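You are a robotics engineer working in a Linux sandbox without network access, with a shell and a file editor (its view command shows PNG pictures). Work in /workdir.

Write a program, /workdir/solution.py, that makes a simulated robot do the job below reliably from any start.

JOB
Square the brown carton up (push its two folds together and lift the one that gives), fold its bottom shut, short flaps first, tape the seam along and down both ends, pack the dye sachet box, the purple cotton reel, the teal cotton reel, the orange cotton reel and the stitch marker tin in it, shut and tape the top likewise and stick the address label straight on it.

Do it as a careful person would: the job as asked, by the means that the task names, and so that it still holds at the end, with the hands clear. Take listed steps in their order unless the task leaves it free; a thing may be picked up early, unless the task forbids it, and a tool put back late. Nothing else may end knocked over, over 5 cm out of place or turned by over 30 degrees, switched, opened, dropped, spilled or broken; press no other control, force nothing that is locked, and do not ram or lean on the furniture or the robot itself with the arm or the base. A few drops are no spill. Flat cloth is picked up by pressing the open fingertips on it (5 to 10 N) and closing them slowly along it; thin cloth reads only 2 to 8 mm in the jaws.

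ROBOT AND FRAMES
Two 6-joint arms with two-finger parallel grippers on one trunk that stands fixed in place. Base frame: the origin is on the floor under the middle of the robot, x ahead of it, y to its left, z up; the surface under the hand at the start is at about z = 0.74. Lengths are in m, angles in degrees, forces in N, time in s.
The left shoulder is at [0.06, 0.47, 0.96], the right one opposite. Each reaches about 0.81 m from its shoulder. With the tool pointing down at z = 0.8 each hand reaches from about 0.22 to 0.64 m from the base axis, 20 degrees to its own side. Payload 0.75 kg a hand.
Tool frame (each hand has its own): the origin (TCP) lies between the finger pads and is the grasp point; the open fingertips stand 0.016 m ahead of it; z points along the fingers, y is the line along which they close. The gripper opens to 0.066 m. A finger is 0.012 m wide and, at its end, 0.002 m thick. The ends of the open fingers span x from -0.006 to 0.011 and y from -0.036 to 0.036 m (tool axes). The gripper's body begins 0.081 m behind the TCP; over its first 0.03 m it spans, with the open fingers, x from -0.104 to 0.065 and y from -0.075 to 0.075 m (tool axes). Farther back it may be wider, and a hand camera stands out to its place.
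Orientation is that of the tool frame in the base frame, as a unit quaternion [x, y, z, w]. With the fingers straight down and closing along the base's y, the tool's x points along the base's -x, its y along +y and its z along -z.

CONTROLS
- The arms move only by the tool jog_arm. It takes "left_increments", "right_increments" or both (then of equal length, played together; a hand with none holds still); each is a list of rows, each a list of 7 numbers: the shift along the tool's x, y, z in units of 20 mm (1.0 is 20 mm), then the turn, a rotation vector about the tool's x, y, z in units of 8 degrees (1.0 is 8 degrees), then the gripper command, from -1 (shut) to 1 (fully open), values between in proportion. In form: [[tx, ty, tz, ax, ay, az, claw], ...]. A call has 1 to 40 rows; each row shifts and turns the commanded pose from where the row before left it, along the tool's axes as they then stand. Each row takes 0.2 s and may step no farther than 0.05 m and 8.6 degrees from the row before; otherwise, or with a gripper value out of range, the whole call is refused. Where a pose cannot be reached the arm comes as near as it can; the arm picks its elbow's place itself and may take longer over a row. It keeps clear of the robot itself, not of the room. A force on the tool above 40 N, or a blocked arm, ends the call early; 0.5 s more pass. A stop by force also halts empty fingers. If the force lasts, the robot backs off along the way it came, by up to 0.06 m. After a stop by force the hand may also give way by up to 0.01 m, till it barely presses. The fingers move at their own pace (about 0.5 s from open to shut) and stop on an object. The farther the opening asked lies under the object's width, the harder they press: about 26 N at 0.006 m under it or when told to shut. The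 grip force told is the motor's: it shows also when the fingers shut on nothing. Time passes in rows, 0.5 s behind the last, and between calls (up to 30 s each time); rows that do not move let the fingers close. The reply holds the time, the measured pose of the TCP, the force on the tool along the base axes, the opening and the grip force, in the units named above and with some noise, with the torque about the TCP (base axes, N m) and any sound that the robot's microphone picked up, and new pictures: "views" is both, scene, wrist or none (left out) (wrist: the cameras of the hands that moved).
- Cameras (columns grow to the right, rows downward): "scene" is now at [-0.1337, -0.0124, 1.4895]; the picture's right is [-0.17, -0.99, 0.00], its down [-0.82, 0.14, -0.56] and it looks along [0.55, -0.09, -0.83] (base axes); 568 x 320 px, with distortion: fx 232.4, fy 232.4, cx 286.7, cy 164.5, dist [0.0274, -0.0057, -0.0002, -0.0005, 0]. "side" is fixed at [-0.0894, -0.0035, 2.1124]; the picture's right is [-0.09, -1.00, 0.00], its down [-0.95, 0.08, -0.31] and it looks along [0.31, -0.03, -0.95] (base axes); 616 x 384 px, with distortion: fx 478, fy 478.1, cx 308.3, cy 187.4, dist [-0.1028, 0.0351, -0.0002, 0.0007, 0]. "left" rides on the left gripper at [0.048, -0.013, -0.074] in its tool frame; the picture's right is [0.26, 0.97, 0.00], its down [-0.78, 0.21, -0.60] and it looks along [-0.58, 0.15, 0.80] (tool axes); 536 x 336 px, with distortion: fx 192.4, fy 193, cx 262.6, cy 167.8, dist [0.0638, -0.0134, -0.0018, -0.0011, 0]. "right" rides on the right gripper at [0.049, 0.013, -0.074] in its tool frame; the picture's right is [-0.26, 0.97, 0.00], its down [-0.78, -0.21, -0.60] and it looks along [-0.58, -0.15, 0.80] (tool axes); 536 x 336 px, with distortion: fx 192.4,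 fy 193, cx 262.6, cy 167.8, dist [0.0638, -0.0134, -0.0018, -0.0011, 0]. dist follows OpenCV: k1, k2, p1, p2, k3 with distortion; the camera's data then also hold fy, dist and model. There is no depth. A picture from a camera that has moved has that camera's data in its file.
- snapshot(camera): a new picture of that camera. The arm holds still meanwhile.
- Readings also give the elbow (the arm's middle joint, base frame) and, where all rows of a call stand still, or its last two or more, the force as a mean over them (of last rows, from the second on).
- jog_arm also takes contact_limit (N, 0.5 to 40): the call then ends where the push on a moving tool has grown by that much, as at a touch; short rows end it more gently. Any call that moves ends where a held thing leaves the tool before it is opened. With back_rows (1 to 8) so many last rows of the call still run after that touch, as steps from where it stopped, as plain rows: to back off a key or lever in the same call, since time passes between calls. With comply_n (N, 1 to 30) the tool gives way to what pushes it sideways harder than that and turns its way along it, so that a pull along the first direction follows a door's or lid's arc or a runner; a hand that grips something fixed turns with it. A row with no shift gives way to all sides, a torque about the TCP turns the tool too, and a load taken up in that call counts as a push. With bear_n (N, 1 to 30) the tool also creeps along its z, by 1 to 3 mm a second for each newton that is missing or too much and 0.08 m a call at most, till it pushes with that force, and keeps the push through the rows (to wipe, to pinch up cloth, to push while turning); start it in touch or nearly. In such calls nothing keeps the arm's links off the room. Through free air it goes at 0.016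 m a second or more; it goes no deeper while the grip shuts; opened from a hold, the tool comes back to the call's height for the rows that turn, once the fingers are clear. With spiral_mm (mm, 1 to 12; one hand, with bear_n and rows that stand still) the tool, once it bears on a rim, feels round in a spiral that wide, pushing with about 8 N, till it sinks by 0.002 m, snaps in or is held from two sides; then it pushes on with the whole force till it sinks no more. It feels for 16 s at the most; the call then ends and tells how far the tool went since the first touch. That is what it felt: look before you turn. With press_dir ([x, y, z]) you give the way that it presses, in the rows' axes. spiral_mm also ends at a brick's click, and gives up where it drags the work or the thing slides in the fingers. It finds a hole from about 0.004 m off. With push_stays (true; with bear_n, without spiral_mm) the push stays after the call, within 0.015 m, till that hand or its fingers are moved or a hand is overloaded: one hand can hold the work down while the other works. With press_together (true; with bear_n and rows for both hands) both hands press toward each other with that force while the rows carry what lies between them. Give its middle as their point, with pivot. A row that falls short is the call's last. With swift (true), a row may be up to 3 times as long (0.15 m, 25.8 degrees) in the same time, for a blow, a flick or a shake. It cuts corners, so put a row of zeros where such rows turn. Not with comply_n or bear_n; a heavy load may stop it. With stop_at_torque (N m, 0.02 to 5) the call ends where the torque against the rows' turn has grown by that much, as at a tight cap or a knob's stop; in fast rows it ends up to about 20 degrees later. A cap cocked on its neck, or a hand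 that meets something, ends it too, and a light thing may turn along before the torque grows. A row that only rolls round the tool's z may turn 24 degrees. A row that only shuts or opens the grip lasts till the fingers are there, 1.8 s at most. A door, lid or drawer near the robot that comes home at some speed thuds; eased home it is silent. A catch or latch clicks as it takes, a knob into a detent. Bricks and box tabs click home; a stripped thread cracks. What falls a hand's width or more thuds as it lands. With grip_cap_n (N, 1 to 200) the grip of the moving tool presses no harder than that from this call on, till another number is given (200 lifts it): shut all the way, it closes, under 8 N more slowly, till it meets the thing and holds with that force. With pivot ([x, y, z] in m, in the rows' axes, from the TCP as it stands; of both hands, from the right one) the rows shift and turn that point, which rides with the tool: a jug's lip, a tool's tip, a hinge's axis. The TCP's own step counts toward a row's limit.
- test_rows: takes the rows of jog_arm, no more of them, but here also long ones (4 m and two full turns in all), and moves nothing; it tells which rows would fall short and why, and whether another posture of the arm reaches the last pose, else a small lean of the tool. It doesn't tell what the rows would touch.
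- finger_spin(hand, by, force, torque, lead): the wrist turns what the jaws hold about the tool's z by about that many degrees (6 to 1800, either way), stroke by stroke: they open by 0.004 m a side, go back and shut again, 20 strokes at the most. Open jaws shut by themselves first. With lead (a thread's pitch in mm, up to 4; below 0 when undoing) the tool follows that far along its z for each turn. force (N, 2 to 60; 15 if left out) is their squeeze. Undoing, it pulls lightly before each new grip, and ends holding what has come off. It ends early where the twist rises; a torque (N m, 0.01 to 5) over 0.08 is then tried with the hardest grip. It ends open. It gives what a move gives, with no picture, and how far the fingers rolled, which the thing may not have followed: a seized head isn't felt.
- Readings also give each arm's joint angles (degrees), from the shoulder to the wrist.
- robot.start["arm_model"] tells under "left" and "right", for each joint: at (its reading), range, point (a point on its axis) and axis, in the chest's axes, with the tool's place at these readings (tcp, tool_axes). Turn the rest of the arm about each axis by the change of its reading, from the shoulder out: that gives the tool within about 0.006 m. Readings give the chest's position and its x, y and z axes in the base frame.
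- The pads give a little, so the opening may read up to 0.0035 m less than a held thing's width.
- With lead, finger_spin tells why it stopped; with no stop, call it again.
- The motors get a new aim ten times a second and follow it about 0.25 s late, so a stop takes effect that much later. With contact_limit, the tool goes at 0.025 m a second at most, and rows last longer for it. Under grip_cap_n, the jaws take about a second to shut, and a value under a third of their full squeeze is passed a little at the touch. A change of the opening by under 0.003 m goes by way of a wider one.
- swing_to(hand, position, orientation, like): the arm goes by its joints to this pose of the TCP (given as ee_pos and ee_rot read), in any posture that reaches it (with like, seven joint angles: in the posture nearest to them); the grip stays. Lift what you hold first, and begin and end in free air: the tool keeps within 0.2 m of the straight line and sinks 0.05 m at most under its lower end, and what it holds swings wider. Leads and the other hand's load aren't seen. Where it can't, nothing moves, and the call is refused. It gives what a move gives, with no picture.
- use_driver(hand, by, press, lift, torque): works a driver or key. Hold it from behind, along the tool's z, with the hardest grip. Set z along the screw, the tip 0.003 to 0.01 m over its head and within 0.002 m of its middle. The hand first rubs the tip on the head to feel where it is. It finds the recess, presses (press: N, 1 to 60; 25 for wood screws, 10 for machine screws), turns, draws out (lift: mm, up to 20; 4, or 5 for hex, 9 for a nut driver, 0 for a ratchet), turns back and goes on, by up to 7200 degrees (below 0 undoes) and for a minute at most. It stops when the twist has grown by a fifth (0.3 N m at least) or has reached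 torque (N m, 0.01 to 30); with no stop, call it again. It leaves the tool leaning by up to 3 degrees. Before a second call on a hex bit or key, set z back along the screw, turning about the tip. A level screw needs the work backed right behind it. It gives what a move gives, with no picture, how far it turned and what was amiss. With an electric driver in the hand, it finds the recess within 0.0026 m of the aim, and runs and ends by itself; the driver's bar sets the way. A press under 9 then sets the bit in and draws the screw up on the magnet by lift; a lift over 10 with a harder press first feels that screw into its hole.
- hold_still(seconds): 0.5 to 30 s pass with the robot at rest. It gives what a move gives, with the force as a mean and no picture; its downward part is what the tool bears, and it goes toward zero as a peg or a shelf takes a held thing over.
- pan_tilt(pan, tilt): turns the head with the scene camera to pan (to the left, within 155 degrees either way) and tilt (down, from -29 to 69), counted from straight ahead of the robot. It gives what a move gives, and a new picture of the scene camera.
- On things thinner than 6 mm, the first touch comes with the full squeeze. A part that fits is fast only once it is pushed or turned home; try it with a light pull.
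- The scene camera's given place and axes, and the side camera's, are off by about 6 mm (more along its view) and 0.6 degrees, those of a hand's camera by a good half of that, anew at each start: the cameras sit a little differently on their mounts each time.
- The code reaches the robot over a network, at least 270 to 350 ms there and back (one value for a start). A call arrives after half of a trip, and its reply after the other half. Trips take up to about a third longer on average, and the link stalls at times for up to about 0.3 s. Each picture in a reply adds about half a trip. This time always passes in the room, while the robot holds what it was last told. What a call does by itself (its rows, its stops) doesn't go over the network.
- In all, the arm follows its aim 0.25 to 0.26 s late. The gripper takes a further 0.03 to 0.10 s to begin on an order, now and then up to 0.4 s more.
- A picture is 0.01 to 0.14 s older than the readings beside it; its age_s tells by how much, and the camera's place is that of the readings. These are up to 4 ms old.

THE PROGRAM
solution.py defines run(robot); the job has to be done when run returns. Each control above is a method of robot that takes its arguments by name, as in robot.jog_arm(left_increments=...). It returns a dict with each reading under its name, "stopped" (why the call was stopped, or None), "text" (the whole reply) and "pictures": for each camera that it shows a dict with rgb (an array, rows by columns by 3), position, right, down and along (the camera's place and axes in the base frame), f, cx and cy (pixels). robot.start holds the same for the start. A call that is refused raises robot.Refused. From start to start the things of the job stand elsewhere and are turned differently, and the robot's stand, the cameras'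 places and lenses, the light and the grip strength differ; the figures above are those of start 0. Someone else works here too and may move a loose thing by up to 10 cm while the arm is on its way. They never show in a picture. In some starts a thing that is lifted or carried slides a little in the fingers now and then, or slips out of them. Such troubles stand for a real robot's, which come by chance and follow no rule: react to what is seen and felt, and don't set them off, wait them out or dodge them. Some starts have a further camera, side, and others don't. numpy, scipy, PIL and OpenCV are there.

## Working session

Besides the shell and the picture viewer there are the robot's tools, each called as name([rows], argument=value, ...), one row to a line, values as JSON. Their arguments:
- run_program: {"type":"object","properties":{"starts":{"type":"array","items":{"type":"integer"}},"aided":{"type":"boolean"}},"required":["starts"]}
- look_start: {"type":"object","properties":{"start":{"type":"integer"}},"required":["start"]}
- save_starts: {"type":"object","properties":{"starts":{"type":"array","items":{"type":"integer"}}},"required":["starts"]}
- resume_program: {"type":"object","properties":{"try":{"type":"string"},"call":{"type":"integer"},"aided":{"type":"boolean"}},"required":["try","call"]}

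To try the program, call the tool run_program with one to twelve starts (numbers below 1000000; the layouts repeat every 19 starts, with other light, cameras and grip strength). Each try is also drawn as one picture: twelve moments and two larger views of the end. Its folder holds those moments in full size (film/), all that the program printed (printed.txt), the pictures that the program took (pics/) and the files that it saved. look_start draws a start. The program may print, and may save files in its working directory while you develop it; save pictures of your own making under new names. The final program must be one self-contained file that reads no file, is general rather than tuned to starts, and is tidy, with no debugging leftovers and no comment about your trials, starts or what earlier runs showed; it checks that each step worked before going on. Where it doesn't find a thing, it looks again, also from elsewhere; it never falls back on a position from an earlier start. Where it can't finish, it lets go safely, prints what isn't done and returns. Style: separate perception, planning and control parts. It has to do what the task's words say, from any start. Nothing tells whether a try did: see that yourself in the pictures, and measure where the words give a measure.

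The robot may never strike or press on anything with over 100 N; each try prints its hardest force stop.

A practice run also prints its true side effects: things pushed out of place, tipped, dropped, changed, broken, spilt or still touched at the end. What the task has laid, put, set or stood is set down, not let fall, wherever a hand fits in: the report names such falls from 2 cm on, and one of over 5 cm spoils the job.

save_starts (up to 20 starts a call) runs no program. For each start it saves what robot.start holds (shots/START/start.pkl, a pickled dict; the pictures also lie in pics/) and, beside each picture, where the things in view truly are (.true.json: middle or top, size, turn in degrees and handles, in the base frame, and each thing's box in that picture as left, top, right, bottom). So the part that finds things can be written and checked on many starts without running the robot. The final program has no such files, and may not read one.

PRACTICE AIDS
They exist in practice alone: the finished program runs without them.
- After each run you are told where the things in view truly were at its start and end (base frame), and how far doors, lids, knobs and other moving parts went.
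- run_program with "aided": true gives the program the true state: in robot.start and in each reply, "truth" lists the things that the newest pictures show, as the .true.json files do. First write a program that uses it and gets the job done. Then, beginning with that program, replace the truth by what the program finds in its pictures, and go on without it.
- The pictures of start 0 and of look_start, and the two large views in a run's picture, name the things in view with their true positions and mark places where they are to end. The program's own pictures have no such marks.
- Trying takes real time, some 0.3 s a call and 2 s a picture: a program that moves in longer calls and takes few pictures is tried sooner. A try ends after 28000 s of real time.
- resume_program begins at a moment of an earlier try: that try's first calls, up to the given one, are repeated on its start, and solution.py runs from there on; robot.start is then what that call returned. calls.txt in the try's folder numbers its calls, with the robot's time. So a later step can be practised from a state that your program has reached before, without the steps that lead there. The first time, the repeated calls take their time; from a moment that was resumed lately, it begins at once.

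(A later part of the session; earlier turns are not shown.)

```bash
cd /workdir; cat dev/src/5_job.py
```

```text
# ======================================================================================
# The job
# ======================================================================================

HEAD = (-10.0, 52.0)
UNSEEN = [block(shift(0.4, 0, TABLE), (1.0, 2.0, 0.14))]
LOW_THINGS = block(shift(0.4, 0, TABLE), (1.0, 2.0, 0.05))
THINGS = ("leaflet", "address label", "tape gun", *sorted(ITEMS, key=lambda name: "reel" not in name))
WIDTHS = {"tape gun": 0.023, **{name: size[1] for name, size in ITEMS.items()}}


@dataclass(frozen=True)
class Hold:
    """What a hand holds, a place for it on the table, and the hand's way down to that place."""
    name: str
    place: np.ndarray
    way: list


class Job:
    """The steps of the job, and what is known of the table."""

    def __init__(self, robot):
        self.arms = Arms(robot)
        self.calibration = Calibration()
        self.table = self.stations = None
        self.carton, self.doubts = None, []
        self.places, self.holds, self.used = {}, {}, []
        self.gun_grip, self.label_askew = HANGING_GRIP, 0.0

    def steps(self):
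        """What each step does, and the step."""
        return [("look round", self.survey), ("square the carton", self.square), ("stand it on its top", self.stand_up),
                ("fold the bottom's short flaps", lambda: self.fold_short_flaps(self.stations.bottom)),
                ("fold the bottom's long flaps", self.fold_long_flaps), ("tape the bottom", self.tape),
                ("turn the carton upright", self.turn_upright), ("open the top wide", self.spread_long_flaps),
                *((f"pack the {name}", partial(self.pack, name)) for name in ITEMS),
                ("fold the top's short flaps", lambda: self.fold_short_flaps(self.stations.top)),
                ("fold the top's long flaps", self.fold_long_flaps), ("tape the top", self.tape),
                ("take the label", self.take_label), ("stick the label on", self.lay_label),
                ("smooth the label", self.smooth_label), ("take the hands clear", self.let_go)]

    def persist(self, step, tries=6):
        """Makes room and does a step; where that fails, frees the hands, looks at things afresh and tries again."""
        for attempt in range(tries):
            try:
                if attempt:
                    self.let_go()
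                    self.take_stock()
                self.make_room()
                return step()
            except Failure as failure:
                if attempt == tries - 1:
                    raise
                print(f"Trying again: {failure}.")
                say("   @", *(f"{x.name}:{x.lineno}" for x in traceback.extract_tb(failure.__traceback__)[1:4]))  #DEV

    # ---- Getting about

    def obstacles(self, *without):
        if self.stations is None:
            return UNSEEN + [BASE_PLATE]
        return bulks(self.places, *without) + [BASE_PLATE, self.carton.bulk()]

    def travel(self, **poses):
        self.arms.travel(self.obstacles() + [LOW_THINGS], **poses)

    def approach(self, paths):
        """Takes the hands to the beginning of their paths and along them."""
        self.travel(**{side: path[0].pose for side, path in paths.items()})
        self.arms.grip(rows=2, **{side: path[0].opening for side, path in paths.items()})
        self.arms.move(STEADY, **paths)
        self.arms.settle(*paths)

    def let_go(self):
        """Puts back what the hands hold, and takes them out of the way."""
        arms = self.arms
        for side in [side for side in self.holds if not self.grips(side, self.holds[side].name)]:
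            print(f"The {self.holds.pop(side).name} has slipped from the fingers.")
            arms.hands[side].load = None
        low = [side for side in SIDES if clearance(apply(arms.goal(side).pose, hand_points()), self.obstacles()) < 0.03]
        for side in low:
            if arms.hands[side].load is None:
                arms.grip(**{side: max(0.05, arms.goal(side).opening)})
        for side in low:
            for back in (0.015, 0.0):
                with suppress(Failure):
                    arms.move(STEADY, **{side: shift(z=0.08) @ arms.goal(side).pose @ shift(z=-back)})
                    break
        for side in list(self.holds):
            self.put_back(side)
        for side in SIDES:
            self.travel(**{side: HOME[side]})

    # ---- Looking

    def look(self, camera):
        return self.calibration.correct(Shot(camera, *self.arms.snapshot(camera)))

    def survey(self):
        """Calibrates arms and cameras on the flat carton, finds the things and chooses where to work."""
        arms = self.arms
        for side in SIDES:
            arms.swing(side, HOME[side])
        arms.grip(rows=1, left=FULL_OPENING, right=FULL_OPENING)
        arms.turn_head(*HEAD)
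        shots = [self.look("scene")]
        self.calibration.balance(shots)
        flat = search_carton([self.calibration.correct(shots[0])], lying_carton(placed(0.35, -0.1, TABLE, -90)), 0.25, range(-40, 41, 4))
        middle, views = origin(flat.pose), {}
        for side in SIDES:
            beside = np.array([0.38, middle[1] + 0.37 * OUTWARD[side], TABLE])
            poses = calibration_poses(side, middle + 0.04 * OUTWARD[side] * Y)
            for pose in poses + [lookout(side, beside, [beside + (-0.1, 0, 0.32)], UNSEEN)]:
                arms.travel(UNSEEN, **{side: pose})
                shots.append(self.look(side))
            views[side] = [shots[0], shots[-1]]
            arms.travel(UNSEEN, **{side: HOME[side]})
        self.calibration.balance(shots)
        self.carton, misfits = self.calibration.solve(shots, flat)
        if not confirmed(shots, self.carton, misfits):
            raise Failure("the flat carton is not to be seen")
        for side in SIDES:
            arms.hands[side].offsets = self.calibration.offsets[side]
        self.table = table_top(shots[0])
        y = origin(self.carton.bed())[1]
        for name in THINGS:
            centre, radius = {"leaflet": ((0.55, y - 0.07), 0.15), "tape gun": ((0.42, y - 0.42), 0.2)}.get(name, ((0.38, y + 0.32), 0.3))
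            self.notice(name, views["right" if name == "tape gun" else "left"], centre, radius)
        self.seek_missing()
        self.stations = choose_stations(self.carton.bed(), self.places, self.table)
        say("   stations", *((origin(p)[:2], round(heading(p))) for p in (self.carton.bed(), *vars(self.stations).values())))  #DEV

    def take_stock(self):
        """Finds the carton and the things anew."""
        if self.stations is not None:
            self.observe_carton()
            self.seek_missing()

    def notice(self, name, shots, centre, radius, **threshold):
        """Notes the place of a thing if the pictures show it."""
        place = find(shots, name, centre, radius, bulks(self.places, name) + [BASE_PLATE, self.carton.bulk()], **threshold)
        say("   ", name, None if place is None else (origin(place)[:2].round(3).tolist(), round(heading(place))), "%.2f" % find.score)  #DEV
        if place is not None:
            self.places[name] = place
        return place is not None

    def review(self, shots):
        """Notes the new places of the things that the pictures show to have been moved."""
        for name in [name for name in THINGS[1:] if name in self.places]:
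            centre = origin(self.places[name])
            if find(shots, name, centre, 0.012, self.obstacles(name)) is None:
                self.notice(name, shots, centre, 0.13)

    def seek_missing(self):
        for name in THINGS:
            if name not in [*self.places, *self.used]:
                self.seek(name)

    def seek(self, name):
        """Looks for a thing all over the table."""
        for side in sorted(SIDES, key=lambda side: (side == "right") != (name in ("tape gun", "leaflet"))):
            for x, y in ((0.42, 0.25), (0.3, 0.1), (0.5, 0.08), (0.3, 0.38), (0.52, 0.38)):
                target = np.array([x, y * OUTWARD[side] - 0.1 * (side == "right"), TABLE])
                eyes = [target + (-back, 0, up) for up in (0.26, 0.32) for back in (0.04, 0.1)]
                with suppress(Unreachable):
                    self.travel(**{side: lookout(side, target, eyes, self.obstacles(), self.arms.goal(side).pose)})
                if self.notice(name, [self.look(side)], target, 0.2):
                    return
            self.travel(**{side: HOME[side]})
        raise Failure(f"the {name} is nowhere to be seen")

    def sight(self, name, side):
        """Looks at a thing from near by, and returns the small motion from its expected place to the true one."""
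        expected, shots = self.places.pop(name), [self.look(side)]
        if self.notice(name, shots, origin(expected), 0.12) or self.notice(name, shots, origin(expected), 0.01, least=0.2):
            self.places[name] = self.places[name] @ turn(Z, 180 * (apart(self.places[name], expected)[1] > 90))
            distance, angle = apart(self.places[name], expected)
            if distance < 0.012 and angle < 10:
                return self.places[name] @ inverse(expected)
        raise Failure(f"the {name} is not where it was")

    def expect(self, carton, *others):
        """Before the carton is handled: checks that it is still there, and notes what it should and may become."""
        if not covers([self.look("scene")], self.carton):
            say("      before", covers.last)  #DEV
            raise Failure("the carton is not where it was")
        say("      before", covers.last)  #DEV
        self.carton, self.doubts = carton, [*others, self.carton]

    def observe_carton(self):
        """Looks at the carton with all three cameras and updates its model."""
        middle = origin(self.carton.pose)
        for back in (0.06, -0.02):
            eyes = {side: [(middle[0] - back, middle[1] + out * OUTWARD[side], middle[2] + up)
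                           for out, up in ((0.2, 0.22), (0.26, 0.24), (0.34, 0.26))] for side in SIDES}
            shots = self.look_at({side: middle for side in SIDES}, eyes)
            carton = locate_carton(shots, [self.carton, *self.doubts])
            if carton is not None:
                say("   carton", origin(carton.pose), round(heading(carton.pose), 1), round(carton.skew, 1), np.round(carton.upper))  #DEV
                self.carton, self.doubts = carton, []
                self.review(shots)
                return
        raise Failure("the carton is not to be seen as it should be")

    def look_at(self, targets, eyes):
        """Pictures from the head, and from each free hand of its target from one of its eyes."""
        eyes = {side: eyes[side] for side in SIDES if self.arms.hands[side].load is None}
        self.arms.grip(rows=1, **{side: FULL_OPENING for side in eyes})
        self.travel(**{side: lookout(side, targets[side], eyes[side], self.obstacles(), self.arms.goal(side).pose) for side in eyes})
        return [self.look(camera) for camera in (*eyes, "scene")]

    # ---- Loose things

    def grips(self, side, name):
        """Whether the fingers are as far apart as a thing is wide."""
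        return abs(self.arms.opening(side) - WIDTHS[name] + 0.0017) < 0.005

    def take(self, side, name, load, lift):
        """Closes a hand that is at its grasp, and lifts the thing."""
        arms, grasp = self.arms, self.arms.goal(side).pose
        arms.grip(**{side: 0.0})
        place = self.places.pop(name)
        if not self.grips(side, name):
            raise Failure(f"the fingers did not close on the {name}")
        self.holds[side] = Hold(name, place, [shift(z=lift) @ grasp, grasp])
        arms.hands[side].load = load
        arms.move(CAREFUL, **{side: shift(z=lift) @ grasp})

    def set_down(self, side, way, opening):
        """Lowers what a hand holds along a way, and opens the hand."""
        arms = self.arms
        self.travel(**{side: way[0]})
        arms.move(CAREFUL, **{side: way[1:-1] + [shift(z=0.012) @ way[-1]]})
        arms.hands[side].load = None
        arms.move(GENTLE, **{side: way[-1]})
        if not self.grips(side, self.holds[side].name):
            raise Failure(f"the {self.holds[side].name} is no longer in the hand")
        arms.grip(**{side: opening})
        del self.holds[side]

    def put_back(self, side):
        hold = self.holds[side]
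        self.set_down(side, hold.way, wide_enough(hold.name) if hold.name in ITEMS else FULL_OPENING)
        self.places[hold.name] = hold.place
        self.arms.move(STEADY, **{side: way_off(hold.name, hold.place, hold.way[-1])})
        self.notice(hold.name, [self.look(side)], origin(hold.place), 0.03)

    def pick(self, side, name, tilt):
        arms = self.arms
        grasp, ease = item_grasp(side, name, self.places[name], tilt, self.obstacles(name))
        say("   pick", name, tilt, round(ease, 1), side)  #DEV
        if ease < 0:
            raise Unreachable(f"the {side} hand cannot get at the {name}")
        self.travel(**{side: hover(grasp)})
        arms.grip(rows=1, **{side: FULL_OPENING})
        grasp = self.sight(name, side) @ grasp
        arms.move(STEADY, **{side: grasp @ shift(z=-0.045)})
        arms.settle(side)
        self.sight(name, side)
        arms.grip(rows=1, **{side: wide_enough(name)})
        arms.move(GENTLE, **{side: grasp})
        self.take(side, name, ITEM_LOAD, 0.06)

    def make_room(self):
        """Moves the things that are in the way of the work, or that could not be taken for packing."""
        for _ in range(3 * len(ITEMS) if self.stations else 0):
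            upright = self.carton.lower == SHUT
            open_carton = self.carton if upright else standing_carton(self.stations.pack, SHUT).with_flaps(long=SPREAD)
            busy = self.stations.busy(self.carton.bed() if self.carton.lying else None)
            transfer = Clearing(busy, self.table, self.carton.bulk(), open_carton.bulk()).next_transfer(self.places)
            if transfer is None:
                return
            name, side = transfer.name, transfer.side
            self.travel(**{other: HOME[other] for other in SIDES if other != side})
            self.pick(side, name, transfer.tilt)
            pose, _ = item_grasp(side, name, transfer.spot, transfer.tilt, self.obstacles())
            self.holds[side] = Hold(name, transfer.spot, [shift(z=0.06) @ pose, pose])
            self.put_back(side)

    def pack(self, name):
        arms = self.arms
        if name not in self.used:
            self.travel(right=HOME["right"])
            self.pick("left", name, SLOTS[name][4])
            way = packing_way(self.carton, name)
            self.set_down("left", way, ITEMS[name][1] + 0.008)
            self.used.append(name)
            arms.move(STEADY, left=way[1])
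            arms.move(STEADY, left=Goal(way[0], opening=FULL_OPENING))
            self.look("left")  #DEV
            say("   ", [(t["name"][:6], np.round(apply(inverse(self.carton.pose), np.array(t["centre"])) * 1000 + (0, 0, 52)).astype(int).tolist(), t.get("tilt")) for t in self.arms.robot.last.get("truth", []) if t["name"] in self.used[-1:]])  #DEV
        if len(self.used) == len(ITEMS):
            self.observe_carton()

    # ---- Erecting and folding

    def drag(self, top, motion, opening):
        """Slides the carton over the table, pressing on a frame on its top."""
        above = self.carton.corners()[:, 2].max() + 0.07 - top[2, 3]
        approach, touch, drag, leave = sliding_goals(top, motion @ top, above, opening)
        self.travel(left=HOME["left"])
        self.approach({"right": approach})
        self.expect(replace(self.carton, pose=motion @ self.carton.pose))
        self.arms.touch(right=touch)
        self.arms.move(GENTLE, right=drag)
        self.arms.move(STEADY, right=leave)
        self.observe_carton()

    def draw_in(self):
        self.observe_carton()
        for _ in range(5):
            bed, middle = self.carton.bed(), shift(HALF_WIDTH, 0, FLAT_HEIGHT)
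            distance, angle = apart(bed, self.stations.bed)
            if max(distance / 0.01, angle / 4) < (1 if self.carton.skew < 30 else 3):
                return
            self.drag(*flat_pull(bed @ middle, self.stations.bed @ middle), 0.0)
        raise Failure("the flat carton does not follow the fingers")

    def square(self):
        self.draw_in()
        arms, bed = self.arms, self.carton.bed()
        if self.carton.skew < 74:
            approach, touch, squeeze, bend = (fold_goals(bed, part) for part in unfolding(self.carton.skew if self.carton.skew > 6 else FLAT_SKEW))
            self.approach(approach)
            self.expect(*(lying_carton(bed, skew) for skew in (82, 62, 42, 22)))
            arms.touch(**touch)
            arms.move(GENTLE, **squeeze)
            arms.move(GENTLE, **bend)
            arms.move(CAREFUL, **fold_goals(bed, FOLD_LEAVE))
            self.observe_carton()
        if not 74 <= self.carton.skew <= 106:
            raise Failure("the carton did not stay square")

    def turn_over(self, stages, turned):
        approach, squeeze = map(wall_goals, stages[:2])
        self.approach(approach)
        self.expect(turned)
        self.arms.move(GENTLE, **squeeze)
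        slack = np.clip(self.arms.slack(), 0, 0.006)
        carry, lower, release = (wall_goals(part, slack) for part in stages[2:])
        self.arms.move(STEADY, **carry)
        say("      slack", round(slack * 1000, 1), round(self.arms.slack() * 1000, 1))  #DEV
        if self.arms.slack() > 0.005:
            raise Failure("the carton has slipped from the fingers")
        self.arms.move(STEADY, **lower)
        self.arms.move(GENTLE, **release)
        self.observe_carton()

    def stand_up(self):
        if self.carton.lying:
            standing = replace(standing_carton(self.stations.pack), skew=self.carton.skew)
            self.turn_over(standing_up(self.carton, standing), standing)
        if self.carton.lying:
            raise Failure("the carton is still lying")

    def turn_upright(self):
        if self.carton.lower != SHUT:
            upright = replace(standing_carton(self.stations.pack, SHUT), skew=180 - self.carton.skew)
            self.turn_over(turning_upright(self.carton, upright), upright)
        if self.carton.lower != SHUT:
            raise Failure("the carton is still upside down")

    def fold_short_flaps(self, place):
        """Folds the short flaps in, and carries the carton by them to where it is taped."""
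        arms, rim = self.arms, self.carton.rim
        approach, sweep, pinch = map(short_flap_goals, short_flap_fold(rim))
        folded = self.carton.with_flaps(short=98)
        self.approach(approach)
        self.expect(folded)
        arms.move(CAREFUL, **sweep)
        arms.move(GENTLE, **pinch)
        if not all(CARD < arms.opening(side) < 4 * CARD for side in SIDES):
            raise Failure("the fingers did not pinch the short flaps to their walls")
        self.carton, self.doubts = replace(folded, pose=place).resting(), [folded]
        carry, release = map(short_flap_goals, short_flap_carry(rim, self.carton.rim))
        arms.move(CAREFUL, **carry)
        arms.move(STEADY, **release)
        self.observe_carton()

    def bend_long_flaps(self, goals, stages, rest):
        """Returns the angles at which the flaps have come to rest."""
        approach, bend, back = (goals(self.carton.rim, part) for part in stages)
        self.approach(approach)
        self.expect(self.carton.with_flaps(long=rest), self.carton.with_flaps(long=rest / 2))
        self.arms.move(GENTLE, **bend)
        self.arms.move(STEADY, **back)
        self.observe_carton()
        return self.carton.upper[::2]

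    def fold_long_flaps(self):
        if min(self.bend_long_flaps(long_flap_goals, long_flap_fold(min(self.carton.upper[::2])), 46)) < 32:
            raise Failure("the long flaps did not stay folded")

    def spread_long_flaps(self):
        if max(self.bend_long_flaps(spreading_goals, long_flap_spread(), SPREAD)) > -25:
            raise Failure("the long flaps did not stay open")

    # ---- Taping

    def take_gun(self):
        arms, place = self.arms, self.places["tape gun"]
        grasp = gun_grasp(place, self.obstacles("tape gun"))
        self.travel(right=gun_view(place, grasp))
        grasp = self.sight("tape gun", "right") @ grasp
        arms.move(STEADY, right=[shift(z=0.07) @ grasp, shift(z=0.05) @ grasp])
        self.sight("tape gun", "right")
        arms.move(STEADY, right=shift(z=0.015) @ grasp)
        arms.settle("right")
        arms.touch(right=on_fingertips(grasp))
        arms.move(GENTLE, right=grasp)
        self.gun_grip = HANGING_GRIP
        self.take("right", "tape gun", gun_load(self.gun_grip), 0.17)

    def roll(self, stages, pace=GENTLE):
        """Draws the gun through the stages and returns what was heard."""
        self.arms.sounds.clear()
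        self.arms.move(pace, right=roller_goals(self.carton.rim, self.gun_grip, stages))
        gun_state(self)  #DEV
        return self.arms.sounds

    def tape(self):
        if self.carton.upper != SHUT or not self.is_taped():
            self.lay_tape()
            if self.carton.upper != SHUT or not self.is_taped():
                raise Failure("the tape does not run along the seam and down both ends")

    def lay_tape(self):
        arms, rim = self.arms, self.carton.rim
        self.take_gun()
        self.travel(right=roller_goal(rim, self.gun_grip, *TAPE_BESIDE).pose)
        hold = seam_hold(rim)
        self.travel(left=hold[0].pose)
        self.expect(replace(self.carton, upper=SHUT))
        arms.move(STEADY, left=hold[1])
        arms.move(GENTLE, left=hold[2])
        self.roll(TAPE_READY, STEADY)
        grip = locate_gun([self.look("left"), self.look("scene")], arms.pose("right"), self.gun_grip)
        if grip is not None:
            self.gun_grip = grip
        self.roll(TAPE_FAR_WALL)
        self.roll(TAPE_FAR_HALF)
        arms.move(STEADY, left=seam_hold(rim, -0.095)[1])
        self.travel(left=side_hold(rim)[0].pose)
        arms.move(STEADY, left=side_hold(rim))
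        self.roll(TAPE_NEAR_HALF)
        self.roll(TAPE_NEAR_WALL)
        self.roll(TAPE_CUT)
        self.roll(TAPE_LEAVE, STEADY)
        self.travel(right=roller_goal(rim, self.gun_grip, *TAPE_BESIDE).pose)
        arms.move(STEADY, left=side_hold(rim)[::-1])
        self.put_back("right")
        self.observe_carton()

    def is_taped(self):
        rim = self.carton.rim
        ends = {side: apply(rim, (-OUTWARD[side] * HALF_LENGTH, 0, -0.02)) for side in SIDES}
        eyes = {side: apply(rim, grid((0.23, 0.2, 0.17), (-0.09, -0.13), (0.09, 0.14)) * (-OUTWARD[side], -OUTWARD[side], 1)) for side in SIDES}
        shares = taped_shares(self.look_at(ends, eyes), rim)
        say("   tape", shares.round(2))  #DEV
        return shares.min() > 0.85

    # ---- The label

    def make_way_for_label(self):
        """Slides the carton to where the label can be taken and laid on it; returns how far askew the fingers take it."""
        for _ in range(3):
            place = self.carton.place()
            askew, spot = choose_labelling(place, self.places, self.table)
            say("   askew", askew, origin(spot)[:2].round(2), spot is place)  #DEV
            if spot is place:
                break
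            self.drag(self.carton.rim, spot @ inverse(place), FULL_OPENING)
        return askew

    def take_label(self):
        arms = self.arms
        if "address label" in self.places:
            self.label_askew = self.make_way_for_label()
            middle = origin(self.places["address label"]) + (LABEL_HEIGHT - TABLE) * Z
            eyes = [middle + (-0.08, 0.02, up) for up in (0.17, 0.22)]
            self.travel(right=HOME["right"])
            self.travel(left=lookout("left", middle, eyes, self.obstacles(), arms.goal("left").pose))
            self.sight("address label", "left")
            frame = shift(z=LABEL_HEIGHT - TABLE) @ self.places["address label"]
            self.approach({"left": label_goals(frame, self.label_askew, LABEL_APPROACH)})
            arms.move(GENTLE, left=label_goals(frame, self.label_askew, LABEL_PINCH + LABEL_PEEL))
            arms.hands["left"].load = LABEL_LOAD
            self.places["label feeder"] = self.places.pop("address label")
            self.used.append("address label")

    def lay_label(self):
        """The left hand lays the label down, and slides its glued finger out while the right one holds the label."""
        arms, frame = self.arms, self.carton.rim @ LABEL_ON_RIM
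        self.take_label()
        if arms.hands["left"].load is None:
            return
        self.approach({"right": smoothing_goals("right", frame, SMOOTH_READY)})
        self.approach({"left": label_goals(frame, self.label_askew, LABEL_ARRIVE)})
        error = locate_label([self.look("right"), self.look("scene")], held_label(frame, self.label_askew, LABEL_ARRIVE[-1]), 5)
        if error is None:
            arms.hands["left"].load = None
            self.used.remove("address label")
            del self.places["label feeder"]
            raise Failure("the label is not in the fingers")
        aim = frame @ inverse(error) if abs(heading(error)) > 3.5 or length(origin(error)) > 0.008 else frame
        arms.move(GENTLE, left=label_goals(aim, self.label_askew, LABEL_LAY))
        self.hold_label("right")
        arms.hands["left"].load = None
        arms.move(GENTLE, left=label_goals(aim, self.label_askew, LABEL_LEAVE))

    def hold_label(self, side):
        goals = partial(smoothing_goals, side, self.carton.rim @ LABEL_ON_RIM)
        self.arms.move(CAREFUL, **{side: goals(SMOOTH_DOWN)})
        self.arms.touch(**{side: goals(SMOOTH_TOUCH)})
        self.arms.move(GENTLE, **{side: goals(SMOOTH_HOLD)})

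    def smooth_label(self):
        """Each hand rubs its half of the label outwards while the other one holds the carton."""
        arms, frame = self.arms, self.carton.rim @ LABEL_ON_RIM
        for side in ("right", "left"):
            if not arms.goal(side).push.any():
                self.approach({side: smoothing_goals(side, frame, SMOOTH_DOWN[:1])})
                self.hold_label(side)
        for side in SIDES:
            arms.move(GENTLE, **{side: smoothing_goals(side, frame, SMOOTH_RUB + SMOOTH_HOLD * (side == "left"))})
        arms.move(STEADY, **{side: smoothing_goals(side, frame, SMOOTH_DOWN[::-1]) for side in SIDES})
        self.observe_carton()
        error = locate_label([self.look(camera) for camera in (*SIDES, "scene")], self.carton.rim @ LABEL_ON_RIM, 0.5)
        if error is None or abs(heading(error)) > 6:
            print("The label does not lie straight on the carton.")


def run(robot):
    job = Job(robot)
    steps = job.steps()
    for index, (_, step) in enumerate(steps):
        try:
            job.persist(step)
        except Failure as failure:
            print(f"Stopped: {failure}. Not done: {', '.join(what for what, _ in steps[index:])}.")
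            with suppress(Failure):
                job.let_go()
            return
    print("The carton is packed, taped and labelled.")
```

```bash
cd /workdir; cat dev/src/3_planning.py | head -420
```

```text
# ======================================================================================
# Planning
# ======================================================================================

# The longest step and the largest turn of one row.
BRISK, STEADY, CAREFUL, GENTLE = (0.035, 7.0), (0.015, 5.0), (0.01, 3.0), (0.006, 3.0)
DOWN = aimed((0, 0, 0), -Z, -X)
HOVER = 0.11
HOME = {side: shift(0.3, 0.58 * OUTWARD[side], 1.06) @ DOWN for side in SIDES}


@dataclass(frozen=True)
class Goal:
    """A TCP pose, the force to exert there at a point of the tool frame, and the opening.

    An opening of None keeps the one before.
    """
    pose: np.ndarray
    push: np.ndarray = field(default_factory=lambda: np.zeros(3))
    contact: np.ndarray = field(default_factory=lambda: np.zeros(3))
    opening: float | None = None

    def within(self, frame):
        """The goal in the base frame, if it is given in this frame."""
        return replace(self, pose=frame @ self.pose, push=frame[:3, :3] @ self.push)


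@dataclass(frozen=True)
class Load:
    """A held thing: its weight, and its centre and outline in the tool frame."""
    weight: float
    centre: np.ndarray
    points: np.ndarray

    def bulk(self, pose):
        """Small blocks on the outline, with the tool at a pose."""
        return [Box(pose @ shift(*point), np.full(3, 0.012)) for point in self.points]


# ---- Paths ---------------------------------------------------------------------------

def path_margin(side, poses):
    """The least joint margin along a path; negative also where a joint would have to wrap round."""
    joints = np.array([joints_for(side, pose) for pose in poses])
    if len(joints) > 1 and np.abs(np.diff(joints, axis=0)).max() > 180:
        return -180.0
    return min(joint_margin(row) for row in joints)


def check_path(side, poses, start_joints):
    """Raises unless the arm can follow the poses; it may come back from beyond its range."""
    allowed = min(0.0, joint_margin(start_joints) - 1)
    if path_margin(side, poses) < allowed or np.abs(joints_for(side, poses[0]) - start_joints).max() > 180:
        raise Unreachable(f"the {side} arm cannot reach {np.round(origin(poses[-1]), 2)}")


def goals_of(side, path):
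    """A goal or a pose, or a list of them, as a list of goals."""
    goals = [goal if isinstance(goal, Goal) else Goal(goal) for goal in (path if isinstance(path, list) else [path])]
    return [replace(goal, pose=within_reach(side, goal.pose)) for goal in goals]


def straight_rows(starts, paths, pace):
    """One goal per row along straight lines; the hands pass their goals together."""
    rows = {side: [] for side in paths}
    now = dict(starts)
    for index in range(max(map(len, paths.values()))):
        ends = {}
        for side, path in paths.items():
            end = path[min(index, len(path) - 1)]
            ends[side] = replace(end, opening=now[side].opening) if end.opening is None else end
        count = int(max(max(*np.divide(apart(now[side].pose, end.pose), pace), length(end.push - now[side].push) / 3)
                        for side, end in ends.items())) + 1
        for side, end in ends.items():
            start = now[side]
            rows[side] += [replace(end, pose=blend(start.pose, end.pose, share),
                                   push=start.push + share * (end.push - start.push),
                                   contact=end.contact if end.push.any() else start.contact)
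                           for share in np.arange(1, count + 1) / count]
        now = ends
    return rows


def clearance(points, obstacles):
    return min(box.distance(points).min() for box in obstacles)


DETOURS = sorted(grid((0, -15, 15, -35, 35), (0, -8, -16, -28, -42, 12), (0, -15, 15, 35), (0,), (0, -30, 30), (0,)),
                 key=lambda detour: length(detour * (1, 1, 1, 1, 0.6, 1)))


def joint_path(side, first, last, obstacles, outline):
    """Joint angles from first to last, with the least detour that keeps the arm off the obstacles."""
    def room(joints):
        points = arm_points(side, joints, outline)
        return np.array([box.distance(points).min() for box in obstacles])

    shares = np.linspace(0, 1, 8 + int(np.abs(last - first).max() / 8))[:, None]
    wanted = np.minimum(0.035, np.minimum(room(first) + 0.06 * shares, room(last) + 0.06 * (1 - shares)) - 0.006)
    low, high = np.min([JOINT_RANGE[0] + (0, 0, 12, 0, 0, 0), first, last], axis=0), np.max([JOINT_RANGE[1], first, last], axis=0)
    best, least = None, 0.025
    order = list(range(1, len(shares) - 1))
    for detour in DETOURS:
        path = np.clip(first + shares * (last - first) + np.minimum(1, 4 * np.minimum(shares, 1 - shares)) * detour, low, high)
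        lack = 0.0
        for index in list(order):
            lack = max(lack, np.max(wanted[index] - room(path[index])))
            if lack >= least:
                order.sort(key=lambda other: abs(other - index))
                break
        else:
            best, least = path, lack - 0.002
            if least <= 0:
                break
    if best is None:
        raise Unreachable(f"the {side} arm has no free way to {np.round(origin(tool_pose(side, last)), 2)}")
    say("      lack", round(least + 0.002, 3)) if least > 0.005 else None  #DEV
    return best


def joint_rows(side, start, pose, obstacles, load=None):
    """One goal per row along a free way in the joints' space."""
    outline = hand_points() if load is None else np.vstack([hand_points(), load.points])
    path = joint_path(side, joints_for(side, start.pose), joints_for(side, pose), obstacles, outline)
    poses = [tool_pose(side, joints) for joints in path]
    times = np.cumsum([0] + [np.max(np.divide(apart(a, b), BRISK)) for a, b in itertools.pairwise(poses)])
    ticks = np.linspace(0, times[-1], int(times[-1]) + 2)[1:-1]
    rows = np.column_stack([np.interp(ticks, times, column) for column in path.T])
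    return [Goal(step, opening=start.opening) for step in [tool_pose(side, joints) for joints in rows] + [pose]]


def viewpoint(side, eye, target, roll):
    """The TCP pose with the hand's camera at eye, looking at target, rolled about that line."""
    sight = aimed(eye, np.asarray(target) - eye, X + 0.01 * Y) @ turn(Z, roll)
    return sight @ inverse(aimed(CAMERA_PLACE[side], CAMERA_AXIS[side], -X))


def calibration_poses(side, target, count=8):
    """Poses that see the target from postures as different as may be, in an order with short ways."""
    poses = []
    for x, y, z, roll in grid((0.2, 0.28, 0.36), (-0.06, 0.04, 0.14, 0.24), (0.98, 1.06), range(0, 360, 30)):
        pose = viewpoint(side, np.array([x, target[1] + y * OUTWARD[side], z]), target, roll)
        hand, joints = apply(pose, hand_points()), joints_for(side, pose)
        easy = joint_margin(joints) > 12 and joints[2] < 135 and abs(joints[3]) < 110
        if easy and hand[:, 2].min() > 0.89 and hand[:, 0].max() < 0.5:
            poses.append(pose)
    if len(poses) < count:
        raise Unreachable(f"the {side} hand cannot look at the carton")
    joints = np.array([joints_for(side, pose) for pose in poses]) * (1, 1, 1, 1, 1, 0.5)
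    home = joints_for(side, HOME[side]) * (1, 1, 1, 1, 1, 0.5)
    chosen = [np.argmin(length(joints - home))]
    while len(chosen) < count:
        chosen.append(np.argmax(length(joints[:, None] - joints[chosen]).min(axis=1)))
    order = min(itertools.permutations(chosen),
                key=lambda way: np.abs(np.diff([home, *joints[list(way)], home], axis=0)).max(axis=1).sum())
    return [poses[index] for index in order]


def lookout(side, target, eyes, obstacles, near=None):
    """The pose nearest to near that sees the target from the first of the eyes that allows one."""
    near = joints_for(side, HOME[side] if near is None else near)
    for eye in eyes:
        poses = [viewpoint(side, np.array(eye, float), target, roll) for roll in range(0, 360, 15)]
        poses = [pose for pose in poses if joint_margin(joints_for(side, pose)) > 3
                 and clearance(apply(pose, hand_points()), obstacles) > 0.02]
        if poses:
            return min(poses, key=lambda pose: length(joints_for(side, pose) - near))
    raise Unreachable(f"the {side} hand cannot look at {np.round(target, 2)}")


# ---- Handling the carton with both hands ---------------------------------------------
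# The left hand works at the carton's -x end, the right one at its +x end.

def both(goal_at, stages):
    """A path for each hand: goal_at(end, *stage) for all stages, where end is -1 or 1."""
    return {side: [goal_at(-OUTWARD[side], *stage) for stage in stages] for side in SIDES}


def between(first, second, count):
    return [blend(first, second, share) for share in np.arange(1, count + 1) / count]


def edge_goal(point, inward, tilt, push):
    """The open fingertips side by side, tilted from straight down towards inward; level, they end on the point."""
    edge = np.array([FINGER_WIDTH / 2 * (1 if tilt > 90 else -1), 0, FINGERTIP])
    point = point - edge[0] * Z
    pose = aimed(point, sin(tilt) * inward - cos(tilt) * Z, -cos(tilt) * inward - sin(tilt) * Z) @ shift(*-edge)
    return Goal(pose, push, edge, FULL_OPENING)


def press_goal(frame, point, inward, lean, force):
    """The open fingertips side by side on something level."""
    pose = fingertips(point + FINGER_WIDTH / 2 * sin(lean) * Z, sin(lean) * inward - cos(lean) * Z, -inward)
    return Goal(pose, -force * Z, FINGERTIP * Z, FULL_OPENING).within(frame)


def flat_pull(middle, goal):
    """Where shut fingers press on the flat carton to draw a frame on its middle towards a goal, and the motion to expect.

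    Drawn off its middle it turns as it goes. The turn comes first; a later pull can make up for the way.
    """
    wanted, weight, gyration = inverse(middle) @ goal, 0.3, 0.112
    points = grid(np.linspace(-0.11, 0.11, 23), np.linspace(-0.04, 0.04, 17), (0,))
    turning = np.cross(Z, points) / gyration**2
    lack, ease = np.radians(heading(wanted)) - turning @ origin(wanted), weight**-2 + length(turning)**2
    best = np.argmin(np.abs(lack) / np.sqrt(ease) + 0.02 * length(points))
    way = origin(wanted) + turning[best] * lack[best] / ease[best]
    return middle @ shift(*points[best]), middle @ placed(*way, np.degrees(turning[best] @ way)) @ inverse(middle)


def sliding_goals(start, goal, above, opening):
    """The right hand comes from above, presses on the carton and draws a frame on its top from start to goal.

    Returns the goals of the approach, the touch, the drag and the way up.
    """
    def goal_at(frame, height, force, drag=0.0):
        press = press_goal(frame, height * Z, -X, 14, force)
        return replace(press, push=press.push + drag * unit(origin(goal) - origin(start)), opening=opening)

    return ([goal_at(start, above, 0), goal_at(start, 0.015, 0)], [goal_at(start, 0, 0)],
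            [goal_at(start, 0, 10), goal_at(start, 0, 10, 5), goal_at(goal, 0, 10, 5), goal_at(goal, 0, 10), goal_at(goal, 0.012, 0)],
            [goal_at(goal, above, 0)])


def fold_goals(bed, stages):
    """Holds the two outer folds of the lying tube.

    A stage gives the skew, how far the lower long wall is raised about the fold that stays on the
    table, the left hand's tilt, the squeeze, and how far the hands stay out from and above the folds.
    The left hand bears on the table; the right one stays nearly upright, or its fold would slide up the fingers.
    """
    def goal_at(end, skew, raised, tilt, force, gap=0.0, lift=0.0):
        pivot = np.array([HALF_LENGTH - CARD, 0, CARD])
        folds = {-1: pivot + 2 * (HALF_LENGTH - CARD) * (sin(raised) * Z - cos(raised) * X),
                 1: pivot + 2 * (HALF_WIDTH - CARD) * (sin(skew - raised) * Z + cos(skew - raised) * X)}
        if end > 0:
            tilt, above = np.interp(skew, (50, 135), (14, 25)), np.interp(skew, (20, 50), (-0.003, -0.005))
        else:
            above = np.interp(tilt, (45, 85), (0, 0.005))
        point = folds[end] + end * gap * X + (lift + above) * Z
        point[2] = max(point[2], FINGER_WIDTH * sin(tilt) + lift) - FINGER_WIDTH / 2
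        weight = (2 + 0.2 * force) * Z * (end < 0 and raised == 0 and gap <= 0)
        return edge_goal(point, -end * X, tilt, force * unit(folds[-end] - folds[end]) - weight).within(bed)
    return both(goal_at, stages)


def unfolding(skew):
    """The stages that come down beside the folds, touch the table, squeeze, and open the tube from a skew.

    Card springs back, so they go well beyond square.
    """
    tilt = np.interp(skew, (20, 35, 50, 85), (14, 20, 30, 45))
    bend = [(10, 0, 14, 12, -0.002), (10, 0, 14, 19, -0.002), (20, 0, 14, 14), (35, 0, 20, 9), (50, 0, 30, 6),
            (75, 8, 50, 4), (100, 26, 75, 3), (130, 43, 90, 3), (139, 47, 90, 2)]
    return ([(0, 0, tilt, 0, 0.015, lift) for lift in (0.06, 0.009)], [(0, 0, tilt, 0, 0.015)],
            [(skew, 0, tilt, 0, 0.012), (skew, 0, tilt, 0, -0.003), (skew, 0, tilt, np.interp(skew, (20, 75), (12, 4)), -0.003)],
            [stage for stage in bend if stage[0] > skew + 5])


FOLD_LEAVE = [(115, 24, 75, 2), (98, 4, 52, 1), (85, 0, 45, 0, 0.012, 0.01), (85, 0, 45, 0, 0.03, 0.06)]


def wall_goals(stages, slack=0.0):
    """Presses the half-open fingertips on the middles of both short walls, which are felt to lie slack farther in.

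    A stage gives the frame in the tube's middle, the hands' tilt in it, their squeeze and their gap.
    """
    def goal_at(end, frame, tilt, force, gap=0.0):
        return replace(edge_goal(end * (HALF_LENGTH + gap - slack) * X, -end * X, tilt, -end * force * X), opening=0.036).within(frame)
    return both(goal_at, stages)


WALL_SQUEEZE = 12.0


def turning_over(start, goal, tilts, roll):
    """Takes the tube by its short walls, rolls it in the air and sets it down.

    Start and goal are the frames of the grip, with the hands' tilts in them. Returns the stages
    of five parts: approach, squeeze, lift and roll, lower, let go.
    """
    unrolled = shift(*np.array([0.34, goal[1, 3], 0.98]) - origin(goal)) @ goal @ turn(X, roll)
    approach = [(shift(z=0.05) @ start, tilts[0], 0, 0.03), (start, tilts[0], 0, 0.015)]
    squeeze = [(start, tilts[0], 0), (start, tilts[0], WALL_SQUEEZE), (shift(z=0.02) @ start, tilts[0], WALL_SQUEEZE)]
    lifted = shift(z=0.1) @ start
    carry = [(frame, tilts[0], WALL_SQUEEZE) for frame in [lifted] + between(lifted, unrolled, 6)]
    carry += [(unrolled @ turn(X, -angle), 90, WALL_SQUEEZE) for angle in np.linspace(0, roll, 7)]
    lower = [(shift(z=height) @ goal, tilts[1], WALL_SQUEEZE) for height in (0.07, 0.015)]
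    release = [(goal, tilts[1], WALL_SQUEEZE), (goal, tilts[1], 0), (goal, tilts[1], 0, 0.03),
               (shift(z=0.06) @ goal, tilts[1], 0, 0.045)]
    return approach, squeeze, carry, lower, release


def standing_up(lying, standing):
    return turning_over(lying.pose @ turn(X, -90), standing.pose @ turn(X, -90), (65, 90), 90)


def turning_upright(bottom_up, upright):
    return turning_over(bottom_up.pose @ shift(z=-0.012), upright.pose @ shift(z=0.012) @ turn(X, 180), (50, 130), 180)


PINCH_OPENING = 0.058


def short_flap_goals(stages):
    """Straddles both short walls from above.

    A stage gives the rim's frame, how far the middle between the fingertips is inside of and above
    the flap's hinge, and the opening.
    """
    def goal_at(end, rim, inside, height, opening):
        point = (end * (HALF_LENGTH - CARD - inside), 0.01, height)
        return Goal(fingertips(point, sin(10) * Y - cos(10) * Z, -Y), opening=opening).within(rim)
    return both(goal_at, stages)


def short_flap_fold(rim):
    """The inner fingers sweep the flaps in and down; pinched flat to the walls, they stay folded.

    Returns the stages of the approach, the sweep and the pinch.
    """
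    sweep = [(-0.03, 0.04), (0, 0.04), (0.02, 0.034), (0.034, 0.018), (0.04, -0.002), (0.032, -0.027)]
    return ([(rim, -0.075, height, PINCH_OPENING) for height in (0.09, 0.04)],
            [(rim, inside - PINCH_OPENING / 2, height, PINCH_OPENING) for inside, height in sweep],
            [(rim, 0.002, -0.027, opening) for opening in (0.05, 0.04, 0.03, 0.02, 0.01, 0, 0, 0)])


def short_flap_carry(rim, goal):
    """Returns the stages that carry the pinched carton to another rim frame, and that let it go there."""
    lifted = [shift(z=0.015) @ frame for frame in [rim] + between(rim, goal, 10)]
    return ([(frame, 0.002, -0.027, 0) for frame in lifted + [goal]],
            [(goal, 0.002, -0.027, opening) for opening in (0.033, 0.05, 0.05)] + [(goal, 0.002, 0.03, 0.05), (goal, -0.06, 0.04, 0.05)])


FLAP_REACH = 0.057


def long_flap_place(inward, angle, reach):
    """A point in the middle plane of a long flap, and the way that it goes when the flap is folded in."""
    hinge = -(HALF_WIDTH - CARD / 2) * inward - CARD / 2 * Z
    return hinge + reach * (cos(angle) * Z + sin(angle) * inward), cos(angle) * inward - sin(angle) * Z


def long_flap_goals(rim, stages):
    """Pushes both long flaps in with the open fingertips: the left hand the one at +y.

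    A stage gives the flaps' angle, the force on them, and how far the fingertips stay off the flaps
    and beyond their usual place on them.
    """
    def goal_at(end, angle, force, gap=0.0, beyond=0.0):
        point, normal = long_flap_place(end * Y, angle, FLAP_REACH + beyond)
        lean = 44 - 12 * end
        pose = fingertips(point - (0.0055 + gap) * normal + 0.6 * end * beyond * X, sin(lean) * end * Y - cos(lean) * Z, -end * Y)
        return Goal(pose, force * normal, FINGERTIP * Z, FULL_OPENING).within(rim)
    return both(goal_at, stages)


def spreading_goals(rim, stages):
    """Pushes both long flaps out with the shut fingertips, the left hand the one at -y; the stages are as above."""
    def goal_at(end, angle, force, gap=0.0, beyond=0.0):
        point, normal = long_flap_place(-end * Y, angle, FLAP_REACH + beyond)
        pose = fingertips(point + (0.0055 + gap) * normal, -0.2 * end * Y - 0.45 * end * X - Z, -end * Y)
        return Goal(pose, -force * normal, FINGERTIP * Z, 0.0).within(rim)
    return both(goal_at, stages)


def creasing_force(angle, rest=0.0):
    """What it takes to bend a long flap from where it rests to an angle."""
    return 0.008 * min(abs(angle - rest), 8 + 0.39 * abs(angle)) / FLAP_REACH


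def long_flap_fold(start):
    """The stages of the approach to flaps that stand at the start angle, of the fold, and of the way back."""
    return ([(start, 0, 0.04, 0.05), (start, 0, 0.02)],
            [(angle, creasing_force(angle, start)) for angle in np.linspace(start, 90, 14)],
            [(angle, creasing_force(max(angle, 45), 45)) for angle in range(83, 20, -10)] + [(20, 0, 0.05, 0.04)])


SPREAD = -37


def long_flap_spread():
    """The like stages for bending the upright flaps out, to make room for the hand that packs."""
    return ([(0, 0, 0.01, 0.06), (0, 0, 0.01, 0.008)],
            [(angle, creasing_force(angle), 0, 0.008 * (1 + angle / 80)) for angle in np.linspace(0, -80, 11)],
            [(angle, creasing_force(min(angle, -42), -42)) for angle in range(-72, -20, 10)] + [(-22, 0, 0, 0.06)])


# ---- Picking and packing -------------------------------------------------------------

# Where each thing goes: along and across the carton from its middle, the height of what it stands on, and
# the hand's turn and tilt. All keep to the middle, since the short flaps sweep through the ends when they are folded.
SLOTS = {"dye sachet box": (-0.029, -0.031, 0.005, -90, -16), "purple cotton reel": (0.026, -0.043, 0.005, -90, -20),
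         "teal cotton reel": (0.022, 0.012, 0.005, 68, -10), "orange cotton reel": (-0.022, 0.043, 0.005, 108, -20),
         "stitch marker tin": (0.0, 0.0275, 0.006 + REEL[2], 90, -12)}
ITEM_LOAD = Load(0.3, np.zeros(3), grid((-0.04, 0.04), (-0.025, 0.025), (0.04,)))


def item_grip(name, tilt):
    """The TCP's pose in a thing's frame: from above, across its width, tilted about the line between the fingers."""
    return shift(z=max(ITEMS[name][2] - 0.018, 0.01)) @ DOWN @ turn(Y, tilt) @ shift(z=-FINGERTIP)


def hover(pose):
    """Where the hand's camera has a thing in view before it is taken."""
    return pose @ shift(z=-HOVER)


def wide_enough(name):
    """The opening with which the fingers go round a thing."""
    return min(ITEMS[name][1] + 0.016, FULL_OPENING)


def grasp_ease(side, pose, opening, obstacles):
    """1 or more where a hand has room enough to come, take a thing and lift it; negative where it cannot."""
    margin = path_margin(side, [hover(pose), pose, shift(z=0.06) @ pose])
    if margin < 0:
        return margin
```

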